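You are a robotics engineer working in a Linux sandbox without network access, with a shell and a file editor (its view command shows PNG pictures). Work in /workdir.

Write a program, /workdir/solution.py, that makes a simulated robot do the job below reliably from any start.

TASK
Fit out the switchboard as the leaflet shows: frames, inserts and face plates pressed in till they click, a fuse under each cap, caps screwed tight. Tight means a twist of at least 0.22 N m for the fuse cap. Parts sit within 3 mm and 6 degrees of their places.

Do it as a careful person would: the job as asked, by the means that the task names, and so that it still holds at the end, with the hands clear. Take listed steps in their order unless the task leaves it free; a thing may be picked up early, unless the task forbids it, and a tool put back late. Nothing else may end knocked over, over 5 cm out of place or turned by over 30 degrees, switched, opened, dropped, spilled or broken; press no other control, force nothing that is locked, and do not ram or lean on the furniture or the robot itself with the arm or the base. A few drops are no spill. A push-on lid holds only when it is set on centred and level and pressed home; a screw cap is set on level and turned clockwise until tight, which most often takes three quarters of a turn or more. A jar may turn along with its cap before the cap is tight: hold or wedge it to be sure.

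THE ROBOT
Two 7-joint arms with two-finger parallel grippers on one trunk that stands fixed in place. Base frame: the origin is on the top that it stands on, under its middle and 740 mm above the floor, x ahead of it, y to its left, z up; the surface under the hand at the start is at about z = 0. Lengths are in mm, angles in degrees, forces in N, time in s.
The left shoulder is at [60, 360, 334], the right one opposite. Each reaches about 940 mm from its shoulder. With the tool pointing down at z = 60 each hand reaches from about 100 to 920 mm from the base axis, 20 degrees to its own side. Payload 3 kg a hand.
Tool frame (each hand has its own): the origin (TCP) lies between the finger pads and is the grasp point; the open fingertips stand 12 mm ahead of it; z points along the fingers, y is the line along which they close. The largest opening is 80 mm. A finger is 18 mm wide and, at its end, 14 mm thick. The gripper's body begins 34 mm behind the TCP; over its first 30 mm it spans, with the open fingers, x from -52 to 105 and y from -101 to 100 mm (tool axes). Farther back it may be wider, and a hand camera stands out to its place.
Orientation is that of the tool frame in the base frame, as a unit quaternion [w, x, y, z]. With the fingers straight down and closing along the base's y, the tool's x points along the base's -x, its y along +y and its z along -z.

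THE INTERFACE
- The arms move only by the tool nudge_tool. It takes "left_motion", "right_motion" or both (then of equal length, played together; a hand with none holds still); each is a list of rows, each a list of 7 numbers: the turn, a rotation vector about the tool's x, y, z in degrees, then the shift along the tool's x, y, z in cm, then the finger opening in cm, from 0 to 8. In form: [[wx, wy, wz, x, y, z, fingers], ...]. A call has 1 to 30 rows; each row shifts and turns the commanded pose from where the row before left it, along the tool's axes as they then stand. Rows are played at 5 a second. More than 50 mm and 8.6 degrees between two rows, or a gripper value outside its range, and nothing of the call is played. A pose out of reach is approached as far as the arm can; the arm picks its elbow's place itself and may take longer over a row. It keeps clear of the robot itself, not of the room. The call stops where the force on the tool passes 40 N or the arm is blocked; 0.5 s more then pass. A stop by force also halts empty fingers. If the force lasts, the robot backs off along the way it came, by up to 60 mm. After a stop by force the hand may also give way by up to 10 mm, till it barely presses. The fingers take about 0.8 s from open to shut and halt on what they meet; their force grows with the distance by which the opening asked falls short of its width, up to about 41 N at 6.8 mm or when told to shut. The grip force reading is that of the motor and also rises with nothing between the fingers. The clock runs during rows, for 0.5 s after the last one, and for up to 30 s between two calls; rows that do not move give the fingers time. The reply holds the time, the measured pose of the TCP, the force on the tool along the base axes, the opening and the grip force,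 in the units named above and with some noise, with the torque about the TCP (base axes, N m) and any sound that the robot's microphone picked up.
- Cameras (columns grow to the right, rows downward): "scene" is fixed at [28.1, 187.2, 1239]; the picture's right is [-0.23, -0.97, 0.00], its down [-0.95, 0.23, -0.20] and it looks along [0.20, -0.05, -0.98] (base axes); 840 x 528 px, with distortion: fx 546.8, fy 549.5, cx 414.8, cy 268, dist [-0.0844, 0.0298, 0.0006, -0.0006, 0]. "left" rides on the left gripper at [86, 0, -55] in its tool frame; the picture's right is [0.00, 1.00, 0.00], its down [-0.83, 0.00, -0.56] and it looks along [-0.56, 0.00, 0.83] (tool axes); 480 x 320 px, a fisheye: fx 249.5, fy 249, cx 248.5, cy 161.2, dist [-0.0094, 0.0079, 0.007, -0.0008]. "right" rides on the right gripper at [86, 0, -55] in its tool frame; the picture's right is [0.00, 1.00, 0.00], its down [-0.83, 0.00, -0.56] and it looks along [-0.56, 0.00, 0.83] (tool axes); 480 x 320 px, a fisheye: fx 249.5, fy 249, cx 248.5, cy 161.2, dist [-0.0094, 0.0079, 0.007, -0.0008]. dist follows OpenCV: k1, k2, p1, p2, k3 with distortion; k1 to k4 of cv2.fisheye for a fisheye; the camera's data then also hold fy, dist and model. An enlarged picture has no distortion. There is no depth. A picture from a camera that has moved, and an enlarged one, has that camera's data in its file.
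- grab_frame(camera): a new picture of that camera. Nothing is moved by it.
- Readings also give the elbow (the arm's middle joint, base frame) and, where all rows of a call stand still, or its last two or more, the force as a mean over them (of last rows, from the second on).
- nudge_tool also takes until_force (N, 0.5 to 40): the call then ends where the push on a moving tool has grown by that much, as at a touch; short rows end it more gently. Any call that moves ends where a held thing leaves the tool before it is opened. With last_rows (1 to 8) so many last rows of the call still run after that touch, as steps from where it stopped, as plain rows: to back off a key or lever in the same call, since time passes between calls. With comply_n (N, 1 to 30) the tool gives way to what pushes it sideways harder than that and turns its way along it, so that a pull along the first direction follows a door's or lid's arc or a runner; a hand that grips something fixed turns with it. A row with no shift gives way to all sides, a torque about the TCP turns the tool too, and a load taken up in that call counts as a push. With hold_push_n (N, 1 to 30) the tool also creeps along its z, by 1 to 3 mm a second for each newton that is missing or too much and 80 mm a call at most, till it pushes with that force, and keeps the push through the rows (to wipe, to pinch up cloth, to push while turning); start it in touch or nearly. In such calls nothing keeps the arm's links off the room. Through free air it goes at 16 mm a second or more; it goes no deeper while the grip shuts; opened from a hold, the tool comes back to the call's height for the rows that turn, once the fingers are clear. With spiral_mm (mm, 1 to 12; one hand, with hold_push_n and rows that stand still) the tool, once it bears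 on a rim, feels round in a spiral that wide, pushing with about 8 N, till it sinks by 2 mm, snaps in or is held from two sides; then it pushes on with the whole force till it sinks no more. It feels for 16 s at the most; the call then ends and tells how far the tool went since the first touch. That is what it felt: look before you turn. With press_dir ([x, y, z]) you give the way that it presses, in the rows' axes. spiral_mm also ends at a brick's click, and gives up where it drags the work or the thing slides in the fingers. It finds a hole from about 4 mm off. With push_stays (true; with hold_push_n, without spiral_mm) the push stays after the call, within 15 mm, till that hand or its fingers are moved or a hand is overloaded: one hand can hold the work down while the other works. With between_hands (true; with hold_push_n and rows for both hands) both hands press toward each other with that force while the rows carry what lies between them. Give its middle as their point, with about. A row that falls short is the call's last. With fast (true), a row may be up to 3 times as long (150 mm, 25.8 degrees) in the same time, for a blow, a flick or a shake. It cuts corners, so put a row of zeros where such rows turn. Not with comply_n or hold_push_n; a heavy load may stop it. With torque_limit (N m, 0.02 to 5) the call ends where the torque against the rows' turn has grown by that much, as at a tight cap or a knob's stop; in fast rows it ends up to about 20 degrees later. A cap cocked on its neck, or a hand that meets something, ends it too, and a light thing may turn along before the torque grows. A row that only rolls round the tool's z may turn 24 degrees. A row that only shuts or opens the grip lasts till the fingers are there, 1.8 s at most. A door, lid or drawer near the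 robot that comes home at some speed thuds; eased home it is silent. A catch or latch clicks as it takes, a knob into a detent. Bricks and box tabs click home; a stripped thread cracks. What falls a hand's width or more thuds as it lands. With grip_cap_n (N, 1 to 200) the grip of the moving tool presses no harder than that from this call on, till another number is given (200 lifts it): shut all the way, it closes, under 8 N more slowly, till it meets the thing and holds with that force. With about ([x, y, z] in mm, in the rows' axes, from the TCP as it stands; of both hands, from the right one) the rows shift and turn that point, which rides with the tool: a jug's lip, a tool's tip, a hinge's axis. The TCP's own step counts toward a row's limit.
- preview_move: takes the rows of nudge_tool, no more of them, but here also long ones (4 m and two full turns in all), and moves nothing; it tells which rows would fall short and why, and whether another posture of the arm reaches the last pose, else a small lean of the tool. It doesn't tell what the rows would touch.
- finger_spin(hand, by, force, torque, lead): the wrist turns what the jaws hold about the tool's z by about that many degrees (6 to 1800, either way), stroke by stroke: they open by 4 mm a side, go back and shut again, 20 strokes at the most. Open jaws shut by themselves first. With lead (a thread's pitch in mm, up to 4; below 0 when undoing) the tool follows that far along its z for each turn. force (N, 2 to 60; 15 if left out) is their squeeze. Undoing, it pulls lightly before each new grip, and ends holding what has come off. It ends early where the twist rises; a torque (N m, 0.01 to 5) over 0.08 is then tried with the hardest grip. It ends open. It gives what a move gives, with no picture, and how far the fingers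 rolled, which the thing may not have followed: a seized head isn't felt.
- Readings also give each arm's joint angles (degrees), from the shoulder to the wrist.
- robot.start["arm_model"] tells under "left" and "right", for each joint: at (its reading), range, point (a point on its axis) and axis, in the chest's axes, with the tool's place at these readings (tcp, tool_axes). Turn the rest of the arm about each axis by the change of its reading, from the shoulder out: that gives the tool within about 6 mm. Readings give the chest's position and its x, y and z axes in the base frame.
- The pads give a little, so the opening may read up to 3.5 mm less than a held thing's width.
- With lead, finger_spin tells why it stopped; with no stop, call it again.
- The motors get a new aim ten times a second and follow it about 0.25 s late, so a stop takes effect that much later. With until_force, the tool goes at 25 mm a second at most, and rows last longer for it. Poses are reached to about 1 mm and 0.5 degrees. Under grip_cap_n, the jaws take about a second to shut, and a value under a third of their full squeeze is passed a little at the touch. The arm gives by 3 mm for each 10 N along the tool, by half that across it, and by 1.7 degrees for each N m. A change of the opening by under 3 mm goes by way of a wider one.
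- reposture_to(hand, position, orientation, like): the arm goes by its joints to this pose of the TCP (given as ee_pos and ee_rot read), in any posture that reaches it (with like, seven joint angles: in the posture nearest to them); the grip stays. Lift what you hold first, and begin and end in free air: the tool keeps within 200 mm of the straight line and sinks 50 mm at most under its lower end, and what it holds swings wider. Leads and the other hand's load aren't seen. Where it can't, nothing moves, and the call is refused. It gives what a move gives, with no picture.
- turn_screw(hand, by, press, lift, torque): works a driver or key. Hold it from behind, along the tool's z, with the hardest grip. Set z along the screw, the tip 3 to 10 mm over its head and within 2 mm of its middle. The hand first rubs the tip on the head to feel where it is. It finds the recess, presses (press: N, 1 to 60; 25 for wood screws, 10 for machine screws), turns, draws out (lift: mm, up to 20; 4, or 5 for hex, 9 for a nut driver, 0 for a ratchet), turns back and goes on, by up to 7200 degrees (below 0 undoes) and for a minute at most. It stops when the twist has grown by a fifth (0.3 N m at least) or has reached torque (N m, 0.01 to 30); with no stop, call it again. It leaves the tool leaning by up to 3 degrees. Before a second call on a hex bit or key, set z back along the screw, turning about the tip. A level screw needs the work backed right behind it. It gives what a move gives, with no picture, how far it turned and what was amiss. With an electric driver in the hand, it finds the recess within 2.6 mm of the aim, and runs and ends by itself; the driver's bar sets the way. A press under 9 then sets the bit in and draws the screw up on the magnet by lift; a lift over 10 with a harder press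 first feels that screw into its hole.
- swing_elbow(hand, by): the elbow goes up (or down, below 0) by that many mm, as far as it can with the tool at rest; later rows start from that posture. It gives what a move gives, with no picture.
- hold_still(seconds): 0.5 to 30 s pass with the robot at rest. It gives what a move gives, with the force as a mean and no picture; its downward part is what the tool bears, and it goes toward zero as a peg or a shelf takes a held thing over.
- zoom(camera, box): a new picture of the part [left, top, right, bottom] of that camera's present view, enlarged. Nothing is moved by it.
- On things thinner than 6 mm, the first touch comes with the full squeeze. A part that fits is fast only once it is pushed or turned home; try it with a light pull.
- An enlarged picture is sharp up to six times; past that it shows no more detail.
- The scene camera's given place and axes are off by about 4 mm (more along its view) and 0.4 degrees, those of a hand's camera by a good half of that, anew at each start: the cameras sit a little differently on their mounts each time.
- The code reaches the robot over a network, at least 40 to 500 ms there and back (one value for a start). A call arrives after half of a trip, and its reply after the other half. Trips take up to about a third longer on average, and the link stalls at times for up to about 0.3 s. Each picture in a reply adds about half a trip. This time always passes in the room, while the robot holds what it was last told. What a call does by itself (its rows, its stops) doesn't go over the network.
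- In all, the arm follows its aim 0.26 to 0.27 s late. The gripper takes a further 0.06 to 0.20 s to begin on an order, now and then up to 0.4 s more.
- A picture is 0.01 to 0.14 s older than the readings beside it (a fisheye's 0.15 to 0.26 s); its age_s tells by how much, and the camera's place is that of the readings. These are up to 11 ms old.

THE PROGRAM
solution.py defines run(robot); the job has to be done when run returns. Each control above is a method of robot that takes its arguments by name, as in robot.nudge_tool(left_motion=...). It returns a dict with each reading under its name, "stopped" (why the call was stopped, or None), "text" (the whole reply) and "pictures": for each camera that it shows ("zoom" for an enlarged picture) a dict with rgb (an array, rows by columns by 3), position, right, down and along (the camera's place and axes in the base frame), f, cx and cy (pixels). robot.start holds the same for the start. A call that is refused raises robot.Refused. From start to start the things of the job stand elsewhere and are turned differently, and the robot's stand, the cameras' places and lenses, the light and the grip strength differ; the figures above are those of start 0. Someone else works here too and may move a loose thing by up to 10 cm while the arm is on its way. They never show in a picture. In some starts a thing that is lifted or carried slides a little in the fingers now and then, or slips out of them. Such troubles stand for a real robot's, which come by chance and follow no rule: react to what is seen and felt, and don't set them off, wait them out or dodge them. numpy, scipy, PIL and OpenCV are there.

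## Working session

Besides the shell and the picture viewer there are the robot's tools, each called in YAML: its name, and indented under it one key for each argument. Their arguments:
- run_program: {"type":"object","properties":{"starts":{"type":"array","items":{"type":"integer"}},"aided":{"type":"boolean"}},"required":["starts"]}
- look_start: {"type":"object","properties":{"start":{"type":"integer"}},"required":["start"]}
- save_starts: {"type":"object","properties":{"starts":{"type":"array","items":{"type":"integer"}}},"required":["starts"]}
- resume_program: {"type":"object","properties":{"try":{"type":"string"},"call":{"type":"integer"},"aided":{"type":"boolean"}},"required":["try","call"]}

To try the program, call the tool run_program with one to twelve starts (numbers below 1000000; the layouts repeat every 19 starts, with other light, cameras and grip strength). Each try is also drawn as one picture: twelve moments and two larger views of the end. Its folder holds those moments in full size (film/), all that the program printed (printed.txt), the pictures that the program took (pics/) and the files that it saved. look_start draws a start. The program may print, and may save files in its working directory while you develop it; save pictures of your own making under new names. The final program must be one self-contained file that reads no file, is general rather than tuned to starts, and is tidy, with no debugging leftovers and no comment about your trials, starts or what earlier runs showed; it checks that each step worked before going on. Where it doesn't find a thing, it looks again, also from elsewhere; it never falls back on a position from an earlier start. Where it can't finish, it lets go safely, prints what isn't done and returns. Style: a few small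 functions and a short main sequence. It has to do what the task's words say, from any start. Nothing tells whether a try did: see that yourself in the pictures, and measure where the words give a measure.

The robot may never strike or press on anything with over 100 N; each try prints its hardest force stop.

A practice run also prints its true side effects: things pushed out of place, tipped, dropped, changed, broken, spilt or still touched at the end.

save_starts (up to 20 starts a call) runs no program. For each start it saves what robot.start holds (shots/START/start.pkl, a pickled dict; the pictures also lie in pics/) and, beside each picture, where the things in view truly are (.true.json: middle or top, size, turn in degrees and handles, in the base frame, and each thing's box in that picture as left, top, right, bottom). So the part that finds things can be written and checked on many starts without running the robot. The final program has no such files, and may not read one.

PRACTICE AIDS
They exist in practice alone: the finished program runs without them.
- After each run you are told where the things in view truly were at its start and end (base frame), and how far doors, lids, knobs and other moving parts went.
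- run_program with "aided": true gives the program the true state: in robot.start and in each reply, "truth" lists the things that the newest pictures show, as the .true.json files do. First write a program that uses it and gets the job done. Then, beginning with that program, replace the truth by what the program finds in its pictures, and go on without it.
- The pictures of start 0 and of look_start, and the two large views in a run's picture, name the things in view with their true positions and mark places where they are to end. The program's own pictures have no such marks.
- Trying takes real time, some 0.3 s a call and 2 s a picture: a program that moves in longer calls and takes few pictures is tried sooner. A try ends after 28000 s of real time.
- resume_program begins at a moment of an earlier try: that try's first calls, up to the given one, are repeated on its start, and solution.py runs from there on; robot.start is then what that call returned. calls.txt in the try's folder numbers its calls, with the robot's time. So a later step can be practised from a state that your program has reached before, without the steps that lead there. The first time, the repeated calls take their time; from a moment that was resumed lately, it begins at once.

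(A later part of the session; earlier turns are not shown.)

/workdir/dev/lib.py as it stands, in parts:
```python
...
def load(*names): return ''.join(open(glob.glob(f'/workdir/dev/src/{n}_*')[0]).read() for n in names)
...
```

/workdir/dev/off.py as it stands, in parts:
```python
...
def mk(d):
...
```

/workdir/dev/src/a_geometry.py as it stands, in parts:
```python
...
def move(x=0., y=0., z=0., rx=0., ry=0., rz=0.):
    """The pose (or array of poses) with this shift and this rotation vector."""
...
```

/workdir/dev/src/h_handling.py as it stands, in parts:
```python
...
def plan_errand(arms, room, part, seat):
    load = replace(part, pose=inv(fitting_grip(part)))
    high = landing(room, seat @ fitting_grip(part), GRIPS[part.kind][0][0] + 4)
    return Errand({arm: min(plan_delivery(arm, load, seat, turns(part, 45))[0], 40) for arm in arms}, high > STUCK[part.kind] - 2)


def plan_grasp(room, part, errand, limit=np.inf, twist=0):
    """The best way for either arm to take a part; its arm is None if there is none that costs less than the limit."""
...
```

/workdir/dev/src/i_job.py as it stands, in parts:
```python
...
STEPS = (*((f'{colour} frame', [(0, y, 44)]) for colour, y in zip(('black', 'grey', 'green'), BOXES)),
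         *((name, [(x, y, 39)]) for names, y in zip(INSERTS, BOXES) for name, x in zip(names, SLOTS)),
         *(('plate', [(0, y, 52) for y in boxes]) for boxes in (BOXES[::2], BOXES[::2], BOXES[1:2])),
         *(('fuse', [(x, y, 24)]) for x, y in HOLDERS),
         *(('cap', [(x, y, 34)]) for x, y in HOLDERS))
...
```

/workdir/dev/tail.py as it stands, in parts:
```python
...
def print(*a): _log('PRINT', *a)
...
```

```bash
cd /workdir; cat dev/src/h_*.py dev/src/i_*.py
```

```text
# ---------------------------------------------------------------- taking parts and setting them down

HOVER = 55
PAD = 3.8
# For each kind: the width between the fingers and the pose of their pads on the part. It is fitted with the first.
GRIPS = {'frame': ((28.3, move(z=10.8, rz=90)), (56, move(z=10.8))),
         'insert': ((45, move(z=20.5)), (23.3, move(z=20.5, rz=90)), (25, move(z=12.5, rx=90) @ move(ry=90))),
         'plate': ((74, move(z=10.8)), (23.4, move(48.3, 0, 10.8, rz=90)), (14, move(0, 30, 10.8))),
         'fuse': (*((12, move(z=z)) for z in (32, 4, 18)), (35.6, move(z=17.8, rx=90))),
         'cap': ((34, move(z=20.5)), (30, move(z=15, rx=90)))}
# The tilt from which each kind, let go on the table, still falls back upright.
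TIPPING = {'frame': 70, 'insert': 24, 'plate': 70, 'fuse': 12, 'cap': 30}
# How high above its seat each kind comes to rest when it misses the way in.
STUCK = {'frame': 6.3, 'insert': 15, 'plate': 5.7, 'fuse': 22, 'cap': 11.5}


class Grasp(NamedTuple):
    """held is the part's pose in the tool frame. One that is not ready means setting it down and taking it again."""
    cost: float
    tool: np.ndarray = None
    held: np.ndarray = None
    width: float = 0.
    ready: bool = False
    opening: float = 80.
    hover: float = HOVER
    arm: Arm = None
    posture: np.ndarray = None


class Errand(NamedTuple):
    """What it costs each arm to bring a part to its seat, and whether the fingers have to keep high on it there."""
    costs: dict
    shallow: bool


def turns(part, step=15):
    """The turns that leave a part as it is."""
    return np.arange(0, 360, step if part.round else 180)


def fitting_grip(part):
    """The tool's pose on a part that is ready to be fitted."""
    return GRIPS[part.kind][0][1] @ DOWN @ move(z=-PAD)


def backed_off(tool, distance):
    """A tool pose moved up square to the line along which the fingers close."""
    return move(*distance * unit([0, 0, 1] - tool[2, 1] * tool[:3, 1])) @ tool


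@lru_cache(None)
def face(kind, grip):
    """Points, 1 mm apart, of the face that a finger meets in one of the grips."""
    width, pads = GRIPS[kind][grip]
    points = apply(pads, np.array(list(product(range(-60, 61), [width / 2 - .05], range(-40, 41)))))
    return points[depth(SHAPES[kind], points) < 0]


def left_tilted(part, tools):
    """The tilt that is left when a part held by these tool poses (in its frame) is stood up as far as the hand can lean."""
    x, y, z, height = tools[:, 2].T
    if part.kind == 'fuse':
        x, z, height = np.where(z > 0, (-x, -z, 35.6 - height), (x, z, height))
    out, back = np.where(x < 0, [[108], [47]], [[60], [45]])
    most = np.arctan2(back, out) + np.arcsin((height - 2) / np.hypot(out, back))
    return np.degrees(np.arccos(-z.clip(-1, 1)) - most).clip(90 * ((abs(y) > .5) | (height < 12)))


def grasps(part, shallow, twist=0):
    """Ways to take a part, the cheapest first. The closing fingers are to turn it on the table by twist."""
    found, pose = [], move(*part.middle, rz=twist) @ move(*-part.middle) @ part.pose
    for k, (width, pads) in enumerate(GRIPS[part.kind]):
        points = face(part.kind, k)
        slides = [s for s in (0, -5, 5, -12, 12, -20, 20, -32, 32) if abs(s) <= apply(inv(pads), points)[:, 0].max() + 5.1]
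        turn, flip, slide, tilt, lift = np.array(list(product(
            turns(part), (0, 180)[:k + 1], slides, np.arange(-180, 180, 7.5), (0, 3.5, 7.5)))).T
        turned = pose @ move(rz=turn)
        tools = turned @ pads @ DOWN @ move(rz=flip) @ move(slide, ry=tilt) @ move(z=-PAD)
        lean, roll = np.degrees([np.arccos(-tools[:, 2, 2].clip(-1, 1)), np.arcsin(abs(tools[:, 2, 1]).clip(0, 1))])
        turned, tools, slide, tilt, lift, lean, roll = (v[(lean < 61) & (roll < 35)] for v in (turned, tools, slide, tilt, lift, lean, roll))
        tools[:, 2, 3] += (1.7 - apply(tools, bounds(hand(width)[:2]))[..., 2].min(1)).clip(0) + lift
        some = points[::len(points) // 97 + 1]
        x, _, z = np.moveaxis(apply(inv(tools) @ turned, some), -1, 0)
        hold = ((abs(x) < 8) & (abs(z - 3) < 8.5)).mean(1) * len(points) * (4 if width in (12, 34) else 1)
        ready = (k == 0) & (tilt == 0) & (slide == 0) & (lift >= shallow) & (twist == 0)
        tilted = left_tilted(part, inv(turned) @ tools) / TIPPING[part.kind]
        cost = (12 * ~ready + 2 * k + lean / 18 + abs(tilt).clip(0, 45) / 9 + (roll + lift) / 3 + np.sqrt(abs(slide)) / 2
                + 8 * tilted.clip(0, 1) + 25 * (tilted > 1) + 12 * (tilted > 5) + (40 - hold).clip(0) / 4)
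        usable = (hold > 15) & (apply(tools, cloud(hand(width)[2:]))[..., 2].min(1) > 2)
        usable &= width < 40 or abs(twist) < 20
        found += [Grasp(*row, width, ok) for *row, ok in zip(*(v[usable] for v in (cost, tools, inv(tools) @ pose, ready)))]
    return sorted(found, key=lambda grasp: grasp.cost)


def landing(room, tool, opening):
    """How far above this pose the hand comes to stand on something."""
    return next((z for z in np.arange(0, 30, .5) if room.gap(Thing(hand(round(opening)), move(z=z) @ tool)) > 0), np.inf)


def plan_errand(arms, room, part, seat):
    load = replace(part, pose=inv(fitting_grip(part)))
    high = landing(room, seat @ fitting_grip(part), GRIPS[part.kind][0][0] + 4)
    return Errand({arm: min(plan_delivery(arm, load, seat, turns(part, 45))[0], 40) for arm in arms}, high > STUCK[part.kind] - 2)


def plan_grasp(room, part, errand, limit=np.inf, twist=0):
    """The best way for either arm to take a part; its arm is None if there is none that costs less than the limit."""
    best, least = Grasp(limit), min(errand.costs.values())
    for n, grasp in enumerate(grasps(part, errand.shallow, twist)):
        if grasp.cost + least + 2 + n / 150 > best.cost:
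            break
        openings = {min(80, round(grasp.width + spare)) for spare in (6 + abs(twist) / 2, 12 + abs(twist) / 2)}
        gap, opening = max((room.gap(Thing(hand(opening), grasp.tool)), opening) for opening in openings)
        if gap < 1.2:
            continue
        risk = 2 * max(2.7 - gap, 0) + 7 * sum(np.linalg.norm(unmove(inv(m) @ grasp.tool)) < 25 for m in room.mishaps)
        for hover, (arm, onward) in product((HOVER, HOVER / 2), errand.costs.items()):
            cost, above = grasp.cost + risk + 3 * (hover < HOVER) + (onward if grasp.ready else least), backed_off(grasp.tool, hover)
            if cost + 2 < best.cost and room.gap(Thing(hand(opening), above)) > 4:
                effort, posture = arm.reach(above, grasp.tool)
                if cost + effort < best.cost:
                    best = grasp._replace(cost=cost + effort, opening=opening, hover=hover, arm=arm, posture=posture)
    return best


def plan_delivery(arm, load, target, headings):
    """How an arm best brings a load to a pose, as (cost, posture above it, the pose turned by one of the headings)."""
    best = np.inf, None, None
    for heading in headings:
        pose = move(*target[:3, 3], rz=heading) @ move(*-target[:3, 3]) @ target
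        tool = pose @ inv(load.pose)
        if arm.room.gap(Thing(hand(80)[4:], tool)) > 2:
            best = min(best, (*arm.reach(move(z=HOVER) @ tool, tool), pose), key=lambda b: b[0])
    return best


def approach(arm, tool):
    """Come down to a tool pose from above it, ready to stop at a touch."""
    arm.go(backed_off(tool, np.clip(arm.aim[2, 3] - tool[2, 3], 0, 40)))
    if arm.glide(backed_off(tool, 1), 4., until_force=5) and arm.tool[2, 3] > tool[2, 3] + 3:
        raise Trouble(f'something is in the way of the {arm.side} hand')
    arm.go(tool)


def pick(room, part, grasp):
    """Look at a part closely, take it and lift it."""
    arm, name = grasp.arm, part.name
    room.mishaps.append(grasp.tool)
    arm.grip(grasp.opening)
    picture = look_from(arm, grasp.posture, np.vstack([part.corners, ring(*part.middle[:2], 45, part.middle[2])]))
    pose, support = measure(picture, part, [room.board, *room.fitted, *room.loose], *slack(part, 7, 8))
    if support < .4:
        raise Trouble(f'the {name} is not where it was seen')
    tool, part.pose = pose @ inv(part.pose) @ grasp.tool, pose
    if part is not room.stray:
        part.colour = part.colour.merge(colour_of(picture, part))
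    if part.name != name:
        raise Trouble(f'what looked like a {name} is a {part.name}')
    room.stray = part
    approach(arm, tool)
    arm.grip(0)
    if abs(arm.width + 1 - grasp.width) > 3:
        arm.grip(grasp.opening)
        raise Trouble(f'the {name} is not between the fingers')
    x, _, z = (inv(arm.tool) @ tool)[:3, 3]
    arm.load, part.pose, room.stray, room.clicked = part, move(x, 0, z) @ grasp.held, None, False
    if part.kind == 'fuse' and part.pose[2, 2] > 0:
        part.pose = part.pose @ move(z=35.6, rx=180)
    room.loose.remove(part)
    room.mishaps.pop()
    arm.rise(grasp.hover)


def study(arm, target):
    """See whether the load has slid in the fingers; returns the picture, which shows the target too, and the load."""
    held = replace(arm.load, pose=arm.tool @ arm.load.pose)
    picture = arm.look(np.vstack([held.corners, replace(held, pose=target).corners, ring(*target[:2, 3], 45, 50)]))
    for span, most in (((3, 1, 0, .1, .1, .3), 2.5), ((.1, 1, 10, .1, 12, .3), 10), ((12, .6, 12, .5, 40, .5), 30)):
        pose, support = measure(picture, held, (), arm.tool @ move(z=5), span)
        if support > .5 and np.linalg.norm(apply(pose, cloud(held.shape)) - held.points, axis=1).mean() < most:
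            if span[2]:
                arm.load.pose = inv(arm.tool) @ pose
                arm.load.pose[1, 3] -= (inv(arm.tool) @ pose @ inv(held.pose) @ arm.tool)[1, 3]
            return picture, replace(held, pose=pose)
    raise Trouble(f'it is not clear how the {held.name} sits in the fingers')


def settled(part):
    """The pose in which a part comes to rest when it is let go on the table."""
    up = part.pose[2, :3]
    if up[2] > np.cos(np.radians(TIPPING[part.kind])):
        side = [0, 0, 1]
    elif up[2] < -.7 or TIPPING[part.kind] > 45:
        side = [0, 0, -1]
    else:
        side = up * [1, 1, 0] * (part.round or abs(up) == abs(up[:2]).max())
    pose = part.pose @ move(0, 0, 0, *Rotation.align_vectors([up], [side])[0].as_rotvec(degrees=True))
    return move(z=-apply(pose, cloud(part.shape))[:, 2].min()) @ pose


def resting(load):
    """The load as the hand best puts it on the table at the origin, and as it will then come to rest."""
    options = []
    for lean in range(-64, 65):
        turn = DOWN @ move(ry=lean)
        points = apply(turn, load.points)
        tool = move(*-points.mean(0)[:2], -points[:, 2].min()) @ turn
        held = tool @ load.pose
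        rest, dip = settled(replace(load, pose=held)), max(1.4 - Thing(hand(80), tool).points[:, 2].min(), 0)
        options.append((100 * (dip - rest[2, 2]) + np.linalg.norm(unmove(inv(held) @ rest)[3:]) + abs(lean) / 10, held, rest))
    return min(options, key=lambda option: option[0])[1:]


def free_spots(arm, room, errand):
    """Places on the table for the load, the best first: free, near, and handy for the arm that is to take it on."""
    spots = np.array(list(product(range(160, 660, 40), np.arange(*room.table[:, 1] + [100, -100], 40), [3])))
    size = np.ptp(bounds(arm.load.shape), axis=0).max() / 2
    free = np.min([*(part.distance(spots, 200.) - 30 - size for part in room.loose),
                   *(thing.distance(spots + [0, 0, z], 200.) - 25 - size for thing in room.fixed for z in (0, 40)),
                   cdist(room.trail[-3:], spots[:, :2]).min(0) - 20], 0)
    sides = arm.side, min(errand.costs, key=errand.costs.get).side
    awkward = abs(cdist([apply(MIRROR[side], FOOT[None])[0] for side in sides], spots) - 520).max(0)
    way = np.linalg.norm(spots - arm.tool[:3, 3], axis=1)
    return spots[np.argsort(awkward + way / 4 - 2 * free.clip(None, 40) - 20 * free.clip(None, 0))[:30]]


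def plan_set_down(arm, room, seat):
    """Where to put the load so that it is easily taken on to a seat: the posture above, the pose let go and that at rest."""
    load, errand = arm.load, plan_errand((arm, arm.other), room, arm.load, seat)
    held, rest = resting(load)
    floor = min(errand.costs.values()) + grasps(replace(load, pose=rest), errand.shallow)[0].cost
    least, best = 90, None
    for n, ((x, y, _), heading) in enumerate(product(free_spots(arm, room, errand), range(0, 360, 45))):
        if least < 12 + n / 5:
            break
        place = move(x, y, rz=heading)
        cost, posture, _ = plan_delivery(arm, load, place @ held, [0])
        if cost < least:
            again = plan_grasp(room, replace(load, pose=place @ rest), errand, floor + min(least - cost, 30))
            cost += again.cost - floor + 20 * (again.arm is None or rest[2, 2] > .9 and not again.ready)
        if cost < least:
            least, best = cost, (posture, place @ held, place @ rest)
    if best is None:
        raise Trouble(f'there is no room to put the {load.name} down')
    return best


def set_down(arm, room, seat):
    """Put the load on a free piece of the table, upright if the grip allows."""
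    posture, target, rest = plan_set_down(arm, room, seat)
    arm.travel(posture)
    sure = False
    with suppress(Trouble):
        study(arm, target)
        sure = target[2, 2] > .99
    if arm.load:
        tool = target @ inv(arm.load.pose)
        arm.go(move(z=HOVER - 15) @ tool)
        arm.lower(tool[2, 3] + 5, 4, 4)
        sure &= abs(arm.lower(tool[2, 3] - 3, 3) - 3) < 2.9
        part = arm.let_go()
        part.pose, room.stray = rest, None if sure or part.kind == 'fuse' else part
        room.loose.append(part)
    arm.rise(HOVER)

# ---------------------------------------------------------------- the job

# For each kind: the opening with which the finger tips press on it, and the height at which they do.
PRESS = {'frame': (12, 11), 'insert': (30, 25), 'plate': (52, 9), 'fuse': (0, 36), 'cap': (8, 30)}
INSERTS = (('socket', 'socket', 'socket'), ('switch', 'pilot lamp', 'switch'), ('blank', 'bell push', 'blank'))
# Each step names a part and the seats that it may go to. The plates look alike, but each clicks on one box only;
# the middle one comes last, as a wrong plate could not be taken out from between the others.
STEPS = (*((f'{colour} frame', [(0, y, 44)]) for colour, y in zip(('black', 'grey', 'green'), BOXES)),
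         *((name, [(x, y, 39)]) for names, y in zip(INSERTS, BOXES) for name, x in zip(names, SLOTS)),
         *(('plate', [(0, y, 52) for y in boxes]) for boxes in (BOXES[::2], BOXES[::2], BOXES[1:2])),
         *(('fuse', [(x, y, 24)]) for x, y in HOLDERS),
         *(('cap', [(x, y, 34)]) for x, y in HOLDERS))


def aim_at(arm, room, seat):
    """The seat as it is seen from above it, together with the load."""
    picture, held = study(arm, seat)
    things = [room.board, *(part for part in room.fitted if np.linalg.norm(part.middle - seat[:3, 3]) < 110)]
    sights = [Sight(picture, thing, [held, *things]) for thing in things]
    poses, sights = zip(*((thing.pose, sight) for thing, sight in zip(things, sights) if len(sight.points)))
    return settle(sights, poses, move(*seat[:3, 3]), (1.5, 1.5, .05, .05, .05, .3)) @ seat


def push_in(arm, seat, lowest):
    """Lower the load straight into its seat, feeling for the way if it meets a rim; True if it went in."""
    stuck, tool = STUCK[arm.load.kind], seat @ inv(arm.load.pose)
    approach(arm, move(z=max(stuck, lowest) + 2.5) @ tool)
    if lowest < stuck - 2:
        arm.go(move(z=stuck - 2) @ tool)
        if arm.force[2] > 3:
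            arm.feel(8)
    arm.lower(tool[2, 3] + lowest - 4, 8, 1.5)
    return arm.tool[2, 3] - tool[2, 3] < max(min(stuck - 2.5, 8), lowest + 1.5)


def hook_on(arm, seat, lowest):
    """Put a plate over the inserts: one end first, then drawn back against them, then level; True if it went down."""
    tilted = lambda y: seat @ move(3.5, y, 16, ry=3) @ move(z=-6.5) @ inv(arm.load.pose)
    approach(arm, tilted(0))
    arm.follow([tilted(y) for y in np.r_[[0] * 4, 2 * np.sin(np.linspace(0, 2 * np.pi, 19))]], hold_push_n=3)
    arm.glide(move(*-8 * seat[:3, 0]) @ arm.aim, .5, hold_push_n=3, until_force=6)
    window = arm.aim @ arm.load.pose @ move(z=6.5)
    arm.glide(window @ move(ry=-3) @ inv(window) @ arm.aim, hold_push_n=3)
    arm.press(8)
    x, _, z = (inv(seat) @ arm.tool @ arm.load.pose)[:3, 3]
    return z < lowest + 2 and (abs(x) < 2 or z < 2)


def put_in(arm, room, seat):
    """Lower the load into its seat as far as the fingers can follow; returns the seat as it was seen."""
    stuck = STUCK[arm.load.kind]
    _, posture, seat = plan_delivery(arm, arm.load, seat, turns(arm.load, 45))
    if posture is None:
        raise Misfit(f'the {arm.side} arm cannot bring the {arm.load.name} to its place')
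    arm.travel(posture)
    for _ in range(3):
        arm.go(move(z=stuck + 20) @ seat @ inv(arm.load.pose))
        seen = aim_at(arm, room, seat)
        lowest = landing(room, seen @ inv(arm.load.pose), arm.width + 4)
        if lowest > stuck + 3:
            break
        if (hook_on if arm.load.kind == 'plate' else push_in)(arm, seen, lowest) or room.clicked:
            if not (lowest or arm.load.round or room.clicked):
                arm.press(20)
                if not room.clicked:
                    arm.rise(HOVER)
                    raise Misfit(f'this {arm.load.name} does not click here')
            return seen
        arm.rise(stuck + 10)
    raise Trouble(f'the {arm.load.name} does not go in')


def squared_up(arm, part):
    """The fitting grip on a part that is nearest to the tool's pose."""
    tools = part.pose @ move(rz=turns(part, 1)) @ fitting_grip(part)
    return min(tools, key=lambda tool: np.linalg.norm(tool[:3, :3] - arm.tool[:3, :3]))


def touch(arm, part):
    """Bring the finger tips down on a part; returns how much higher it stands than it should."""
    (opening, top), stuck = PRESS[part.kind], STUCK[part.kind]
    tool = move(z=top + TIP - fitting_grip(part)[2, 3]) @ squared_up(arm, part)
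    arm.rise(tool[2, 3] + stuck + 4 - arm.tool[2, 3])
    arm.grip(opening)
    arm.go(move(z=stuck + 2) @ tool)
    return arm.lower(tool[2, 3] - 4, 6, 1.5) - 4


def press_home(arm, part):
    """Press a part down until it clicks; True if it has."""
    if not arm.room.clicked and touch(arm, part) > 2 and not arm.room.clicked:
        arm.feel(5)
    if not arm.room.clicked:
        arm.press(20)
    return arm.room.clicked


def stands_in(arm, fuse):
    return abs(touch(arm, fuse)) < 2


def screw_tight(arm, cap):
    """Screw a cap down; True if it got tight and is all the way down. One that is tight too soon is undone."""
    tight = False
    for _ in range(6):
        height = touch(arm, cap)
        if tight and height < 1 or not -2 < height < 8:
            return -2 < height < 1
        arm.rise(5)
        arm.grip(44)
        approach(arm, move(z=height) @ squared_up(arm, cap))
        tight = arm.spin(-1260 + 180 * height) if tight else arm.spin(180 * height + 150)
    return False


def fasten(arm, room, part, seat):
    """Make fast a part that lies in its seat."""
    room.stray = part
    if not {'fuse': stands_in, 'cap': screw_tight}.get(part.kind, press_home)(arm, part):
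        raise Trouble(f'the {part.name} does not hold')
    room.stray, part.pose = None, seat
    room.fitted.append(part)


def install(arm, room, seats):
    """Fit the load to the first of these seats that takes it."""
    for seat in seats:
        with suppress(Misfit):
            seen = put_in(arm, room, seat)
            part = arm.let_go()
            part.pose = seen
            return fasten(arm, room, part, seat)
    raise Trouble(f'this {arm.load.name} does not fit')


def finish_in_place(arms, room, part, seat):
    """Make fast a part that has come to lie in its seat by itself."""
    load = replace(part, pose=inv(fitting_grip(part)))
    (_, posture, part.pose), arm = min(((plan_delivery(arm, load, seat, turns(part, 45)), arm) for arm in arms), key=lambda p: p[0][0])
    if posture is None:
        raise Trouble(f'the {part.name} cannot be reached')
    arm.travel(posture)
    room.loose.remove(part)
    fasten(arm, room, part, seat)


def take_and_fit(arms, room, part, seats):
    """Take a part and fit it, or else only take it so that it can be set down better; True once it is fitted."""
    errand = plan_errand(arms, room, part, seats[0])
    grasp = plan_grasp(room, part, errand)
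    seat = min(seats, key=lambda seat: np.linalg.norm(seat[:3, 3] - part.pose[:3, 3]))
    seated = part.pose[2, 2] > .98 and (abs(seat[:3, 3] - part.pose[:3, 3]) < (2.5, 2.5, 8)).all()
    if seated and (room.clicked or part.round or grasp.arm is None):
        finish_in_place(arms, room, part, seat)
        return True
    for twist in (15, -15, 30, -30, 45, -45):
        grasp = grasp if grasp.arm else plan_grasp(room, part, errand, twist=twist)
    if grasp.arm is None:
        raise Trouble(f'the {part.name} cannot be reached')
    pick(room, part, grasp)
    if grasp.ready:
        install(grasp.arm, room, seats)
    return grasp.ready


def do_step(arms, room, name, places):
    """Fetch a part and fit it to one of these places on the board, beginning anew where that goes wrong."""
    seats = [room.board.pose @ move(*place) for place in places]
    seats = [seat for seat in seats if not any(np.allclose(seat, part.pose) for part in room.fitted)]
    cost = lambda part: np.linalg.norm(part.middle - seats[0][:3, 3]) + 2000 * (max(.5 - part.score, 0) + part.failures)
    room.views = []
    for _ in range(20):
        part = None
        try:
            free_hands(arms, room, seats[0])
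            room.views = room.views or look_round(arms, room.board.corners)
            part = room.stray and recover(arms, room) or find(arms, room, name, cost)
            if part is None:
                break
            if take_and_fit(arms, room, part, seats):
                return
        except Trouble as why:
            print(f'{why}; trying again')
            if part:
                part.failures += 1
    raise Trouble(f'the {name} could not be fitted')


def free_hands(arms, room, seat):
    """Lift the hands off the work and put down what they hold."""
    for arm in arms:
        if arm.hand_gap(arm.tool) < 8 or room.stray and not arm.parked:
            arm.rise(HOVER)
        if arm.load:
            set_down(arm, room, seat)


def run(robot):
    room, steps = Room(), list(STEPS)
    left, right = arms = Arm(robot, 'left', room), Arm(robot, 'right', room)
    left.other, right.other = right, left
    try:
        survey(arms, room)
        while steps:
            do_step(arms, room, *steps[0])
            steps.pop(0)
    except Trouble as why:
        print(f'Stopped: {why}. Not fitted: {", ".join(name for name, _ in steps)}.')
    with suppress(Trouble):
        free_hands(arms, room, room.board and room.board.pose)
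        for arm in arms:
            arm.park()
```

```bash
cd /workdir; cat dev/off.py dev/log dev/py dev/res; cat /tmp/t8.py; ls runs | tail -5; df -h /workdir | tail -1
```

```text
"""offline helpers: rebuild arms/room from a saved state, load saved locate inputs"""
import sys, pickle, time, glob, os
sys.path.insert(0, '/workdir'); os.chdir('/tmp')
from solution import *
import solution as S
from builtins import print
def mk(d):
    room = Room(); arms = []
    for k, side in enumerate(('left', 'right')):
        a = Arm.__new__(Arm); a.robot, a.side, a.room = None, side, room
        a.opening, a.load, a.camera_fix, a.wood, a.way = 80., None, move(), None, []
        a.dead_ends = [np.full(7, np.inf)]; a.joints = PARKED.copy(); a.tool = a.aim = forward(side, PARKED)[0]; a.width = 80
        arms.append(a)
    arms[0].other, arms[1].other = arms[1], arms[0]
    S._restore(d, arms, room); S._S['arms'] = arms
    return arms, room
def case(f):
    d = pickle.load(open(f if f[0] == '/' else glob.glob('/workdir/runs/' + f)[0], 'rb')); arms, room = mk(d['state'])
    part = Part(SHAPES[d['kind']], d['pose'], d['kind'], .5, Colour(*d['colour']))
    return arms, room, part, [(S._unpic(a), S._unpic(b)) for a, b in d['pairs']], d['where']
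def rgb(p): return ((p.shade / 16) ** 2).clip(0, 255).astype('u1')
def sheet(ims, cols, name, w=520):
    ims = [np.dstack([(i * 255).clip(0, 255).astype('u1')] * 3) if i.ndim == 2 else i for i in ims]
    ims = [cv2.resize(i, (w, int(w * i.shape[0] / i.shape[1])), interpolation=cv2.INTER_AREA) for i in ims]
    h = max(i.shape[0] for i in ims); ims = [np.pad(i, ((0, h - i.shape[0]), (0, 2), (0, 0))) for i in ims]
    ims += [0 * ims[0]] * (-len(ims) % cols)
    cv2.imwrite(name, np.vstack([np.hstack(ims[k:k + cols]) for k in range(0, len(ims), cols)])[..., ::-1])
#!/bin/bash
# log RUN FROM TO [grep -v pattern]
cat /workdir/runs/$1*/log.txt | awk -F'[][]' -v a=$2 -v b=$3 '{split($2,c," "); if (c[1]>=a && c[1]<=b) print}' | grep -Ev "${4:-  look}" | sed -E 's/ +/ /g; s/\[ /[/g; s/ \]/]/g; s/^\[([0-9]+) [0-9.]+\]/\1/' | cut -c1-190
#!/bin/bash
export PYTHONPATH=/workdir/dev:$PYTHONPATH MALLOC_TRIM_THRESHOLD_=2000000000 MALLOC_MMAP_THRESHOLD_=1000000000 OPENBLAS_NUM_THREADS=1
exec timeout 560 python "$@"
#!/bin/bash
# res RUN STEP : prepare resume
cp /workdir/runs/$1*/state$2.pkl /workdir/resume.pkl; python -c "
import pickle; d=pickle.load(open('/workdir/resume.pkl','rb')); print(d['n'],d['t'])"
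from off import *
rng = np.random.default_rng(int(sys.argv[2])); kind = sys.argv[1]
step = dict(frame=0, insert=3, plate=12, fuse=15, cap=17)[kind]
ATT = dict(insert=[move(ry=83), move(ry=-83), move(rx=180), move(rx=85)], fuse=[move(ry=90)], cap=[move(ry=90), move(rx=180)], frame=[move(rx=180)], plate=[move(rx=180)])[kind]
t0 = time.time(); res = []
while time.time() - t0 < float(sys.argv[3]):
    f = rng.choice(glob.glob('/workdir/runs/036_start*/state00.pkl')); arms, room = mk(pickle.load(open(f, 'rb')))
    for name, places in STEPS[:step]:
        c = [p for p in room.loose if p.name == name]
        if c: room.loose.remove(c[0]); c[0].pose = room.board.pose @ move(*places[-1 if len(room.fitted) == 13 else 0]); room.fitted.append(c[0])
    seat = room.board.pose @ move(*STEPS[step][1][0])
    c = [p for p in room.loose if p.kind == kind]; part = c[rng.integers(len(c))]; room.loose.remove(part)
    for _ in range(200):
        a = rng.integers(len(ATT)); xy = part.middle[:2] + rng.uniform(0, 1) * (seat[:2, 3] - part.middle[:2]) + rng.normal(0, 50, 2)
        pose = move(*xy, rz=rng.uniform(0, 360)) @ ATT[a]; pose[2, 3] -= apply(pose, cloud(part.shape))[:, 2].min()
        if room.gap(Thing(part.shape, pose)) > .5: break
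    part.pose = pose; room.loose.append(part); t = time.time()
    e = plan_errand(arms, room, part, seat)
    for tw in ((0, 15, -15, 30, -30, 45, -45) if kind != "fuse" else (0,)):
        g = plan_grasp(room, part, e, twist=tw)
        if g.arm: break
    t = time.time() - t
    near = min(room.fixed + room.loose[:-1], key=lambda o: o.distance(part.points, 200.).min())
    info = f'{f[23:25]} att{a} {part.middle[:2].round()} near {getattr(near, "kind", None) or room.fixed.index(near)} {near.distance(part.points, 200.).min():.0f}'
    if g.arm is None: print('NONE', info, '%.0fs' % t, flush=True); res.append(2); continue
    load = replace(part, pose=g.held)
    if kind == 'fuse' and load.pose[2, 2] > 0: load.pose = load.pose @ move(z=35.6, rx=180)
    held, rest = resting(load); res.append(int(rest[2, 2] < .9))
    if len(sys.argv) > 4 or tw: print('ok  ', info, 'tw', tw, 'w', g.width, 'cost %.0f' % g.cost, 'lean %.0f' % np.degrees(np.arccos(-g.tool[2, 2])), 'held %.0f rest %.0f' % tuple(np.degrees(np.arccos(np.clip([held[2, 2], rest[2, 2]], -1, 1)))), '%.0fs' % t, flush=True)
print(kind, 'upright/again/none', np.bincount(res, minlength=3))
039_start42
039_start43
039_start45
039_start47
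039_start49
/dev/vda        252G  3.6G   78G   5% /
```

```bash
cd /workdir; cat > /tmp/t9.py <<'E'
from off import *
for f in sorted(glob.glob('/workdir/runs/036_start*/state00.pkl'))[:5]:
    arms, room = mk(pickle.load(open(f, 'rb'))); out = []
    for name, places in STEPS:
        seats = [room.board.pose @ move(*p) for p in places]
        seats = [s for s in seats if not any(np.allclose(s, p.pose) for p in room.fitted)]
        c = [p for p in room.loose if p.name == name]
        if not c: out.append(name + '?'); continue
        part = c[0]; t = time.time()
        e = plan_errand(arms, room, part, seats[0]); g = plan_grasp(room, part, e)
        out.append(f"{part.kind[0]}:{'-' if g.arm is None else g.arm.side[0] + ('' if g.ready else '*')}{g.cost:.0f}/{time.time() - t:.0f}s")
        room.loose.remove(part); part.pose = seats[0]; room.fitted.append(part)
    print(f[23:25], *out, flush=True)
E
dev/py /tmp/t9.py
```

```text
42 f:r7/1s f:r20/2s f:r*22/5s i:r7/0s i:r7/0s i:l*28/6s i:r7/0s i:l*23/6s i:r9/0s i:r7/0s i:r*28/4s i:r*21/1s p:l7/0s p:l7/0s p:l8/0s f:l6/3s f:l6/2s c:r9/3s c:r*22/9s
43 f:l*28/13s f:l*22/3s f:l21/2s i:r7/0s i:r14/0s i:r17/0s i:l*32/5s i:r7/0s i:r*21/1s i:r*20/0s i:r7/0s blank? p:l*21/1s p:l8/0s p:l*22/1s f:l6/2s f:r6/2s c:r*21/1s c:l7/2s
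44 f:l*21/1s f:l*30/20s f:l14/0s i:r10/0s i:r9/0s i:r*25/5s i:r8/0s i:r7/0s i:r13/1s i:r7/0s i:l14/0s i:r8/0s p:l*21/1s p:l8/0s p:l*19/0s f:l6/2s f:l9/2s c:l6/2s c:r6/1s
45 f:r6/0s f:r6/0s f:r*24/1s i:r9/0s i:r7/0s i:r*31/18s i:r*29/3s i:r7/0s i:r14/1s i:r7/0s i:l*23/3s i:r9/0s p:l7/0s p:l7/0s p:l*21/1s f:l7/1s f:l7/1s c:r*23/15s c:l7/1s
46 f:l*21/1s f:l*30/15s f:l22/3s i:r7/0s i:r8/0s i:r8/0s i:r7/0s i:r10/0s i:r9/0s i:r8/0s i:r7/0s i:r9/0s p:l*21/1s p:l8/0s p:l*20/0s f:r6/1s f:l*32/6s c:l6/2s c:r7/2s
```

```bash
cd /workdir; dev/build
```

```text
1752 solution.py
```

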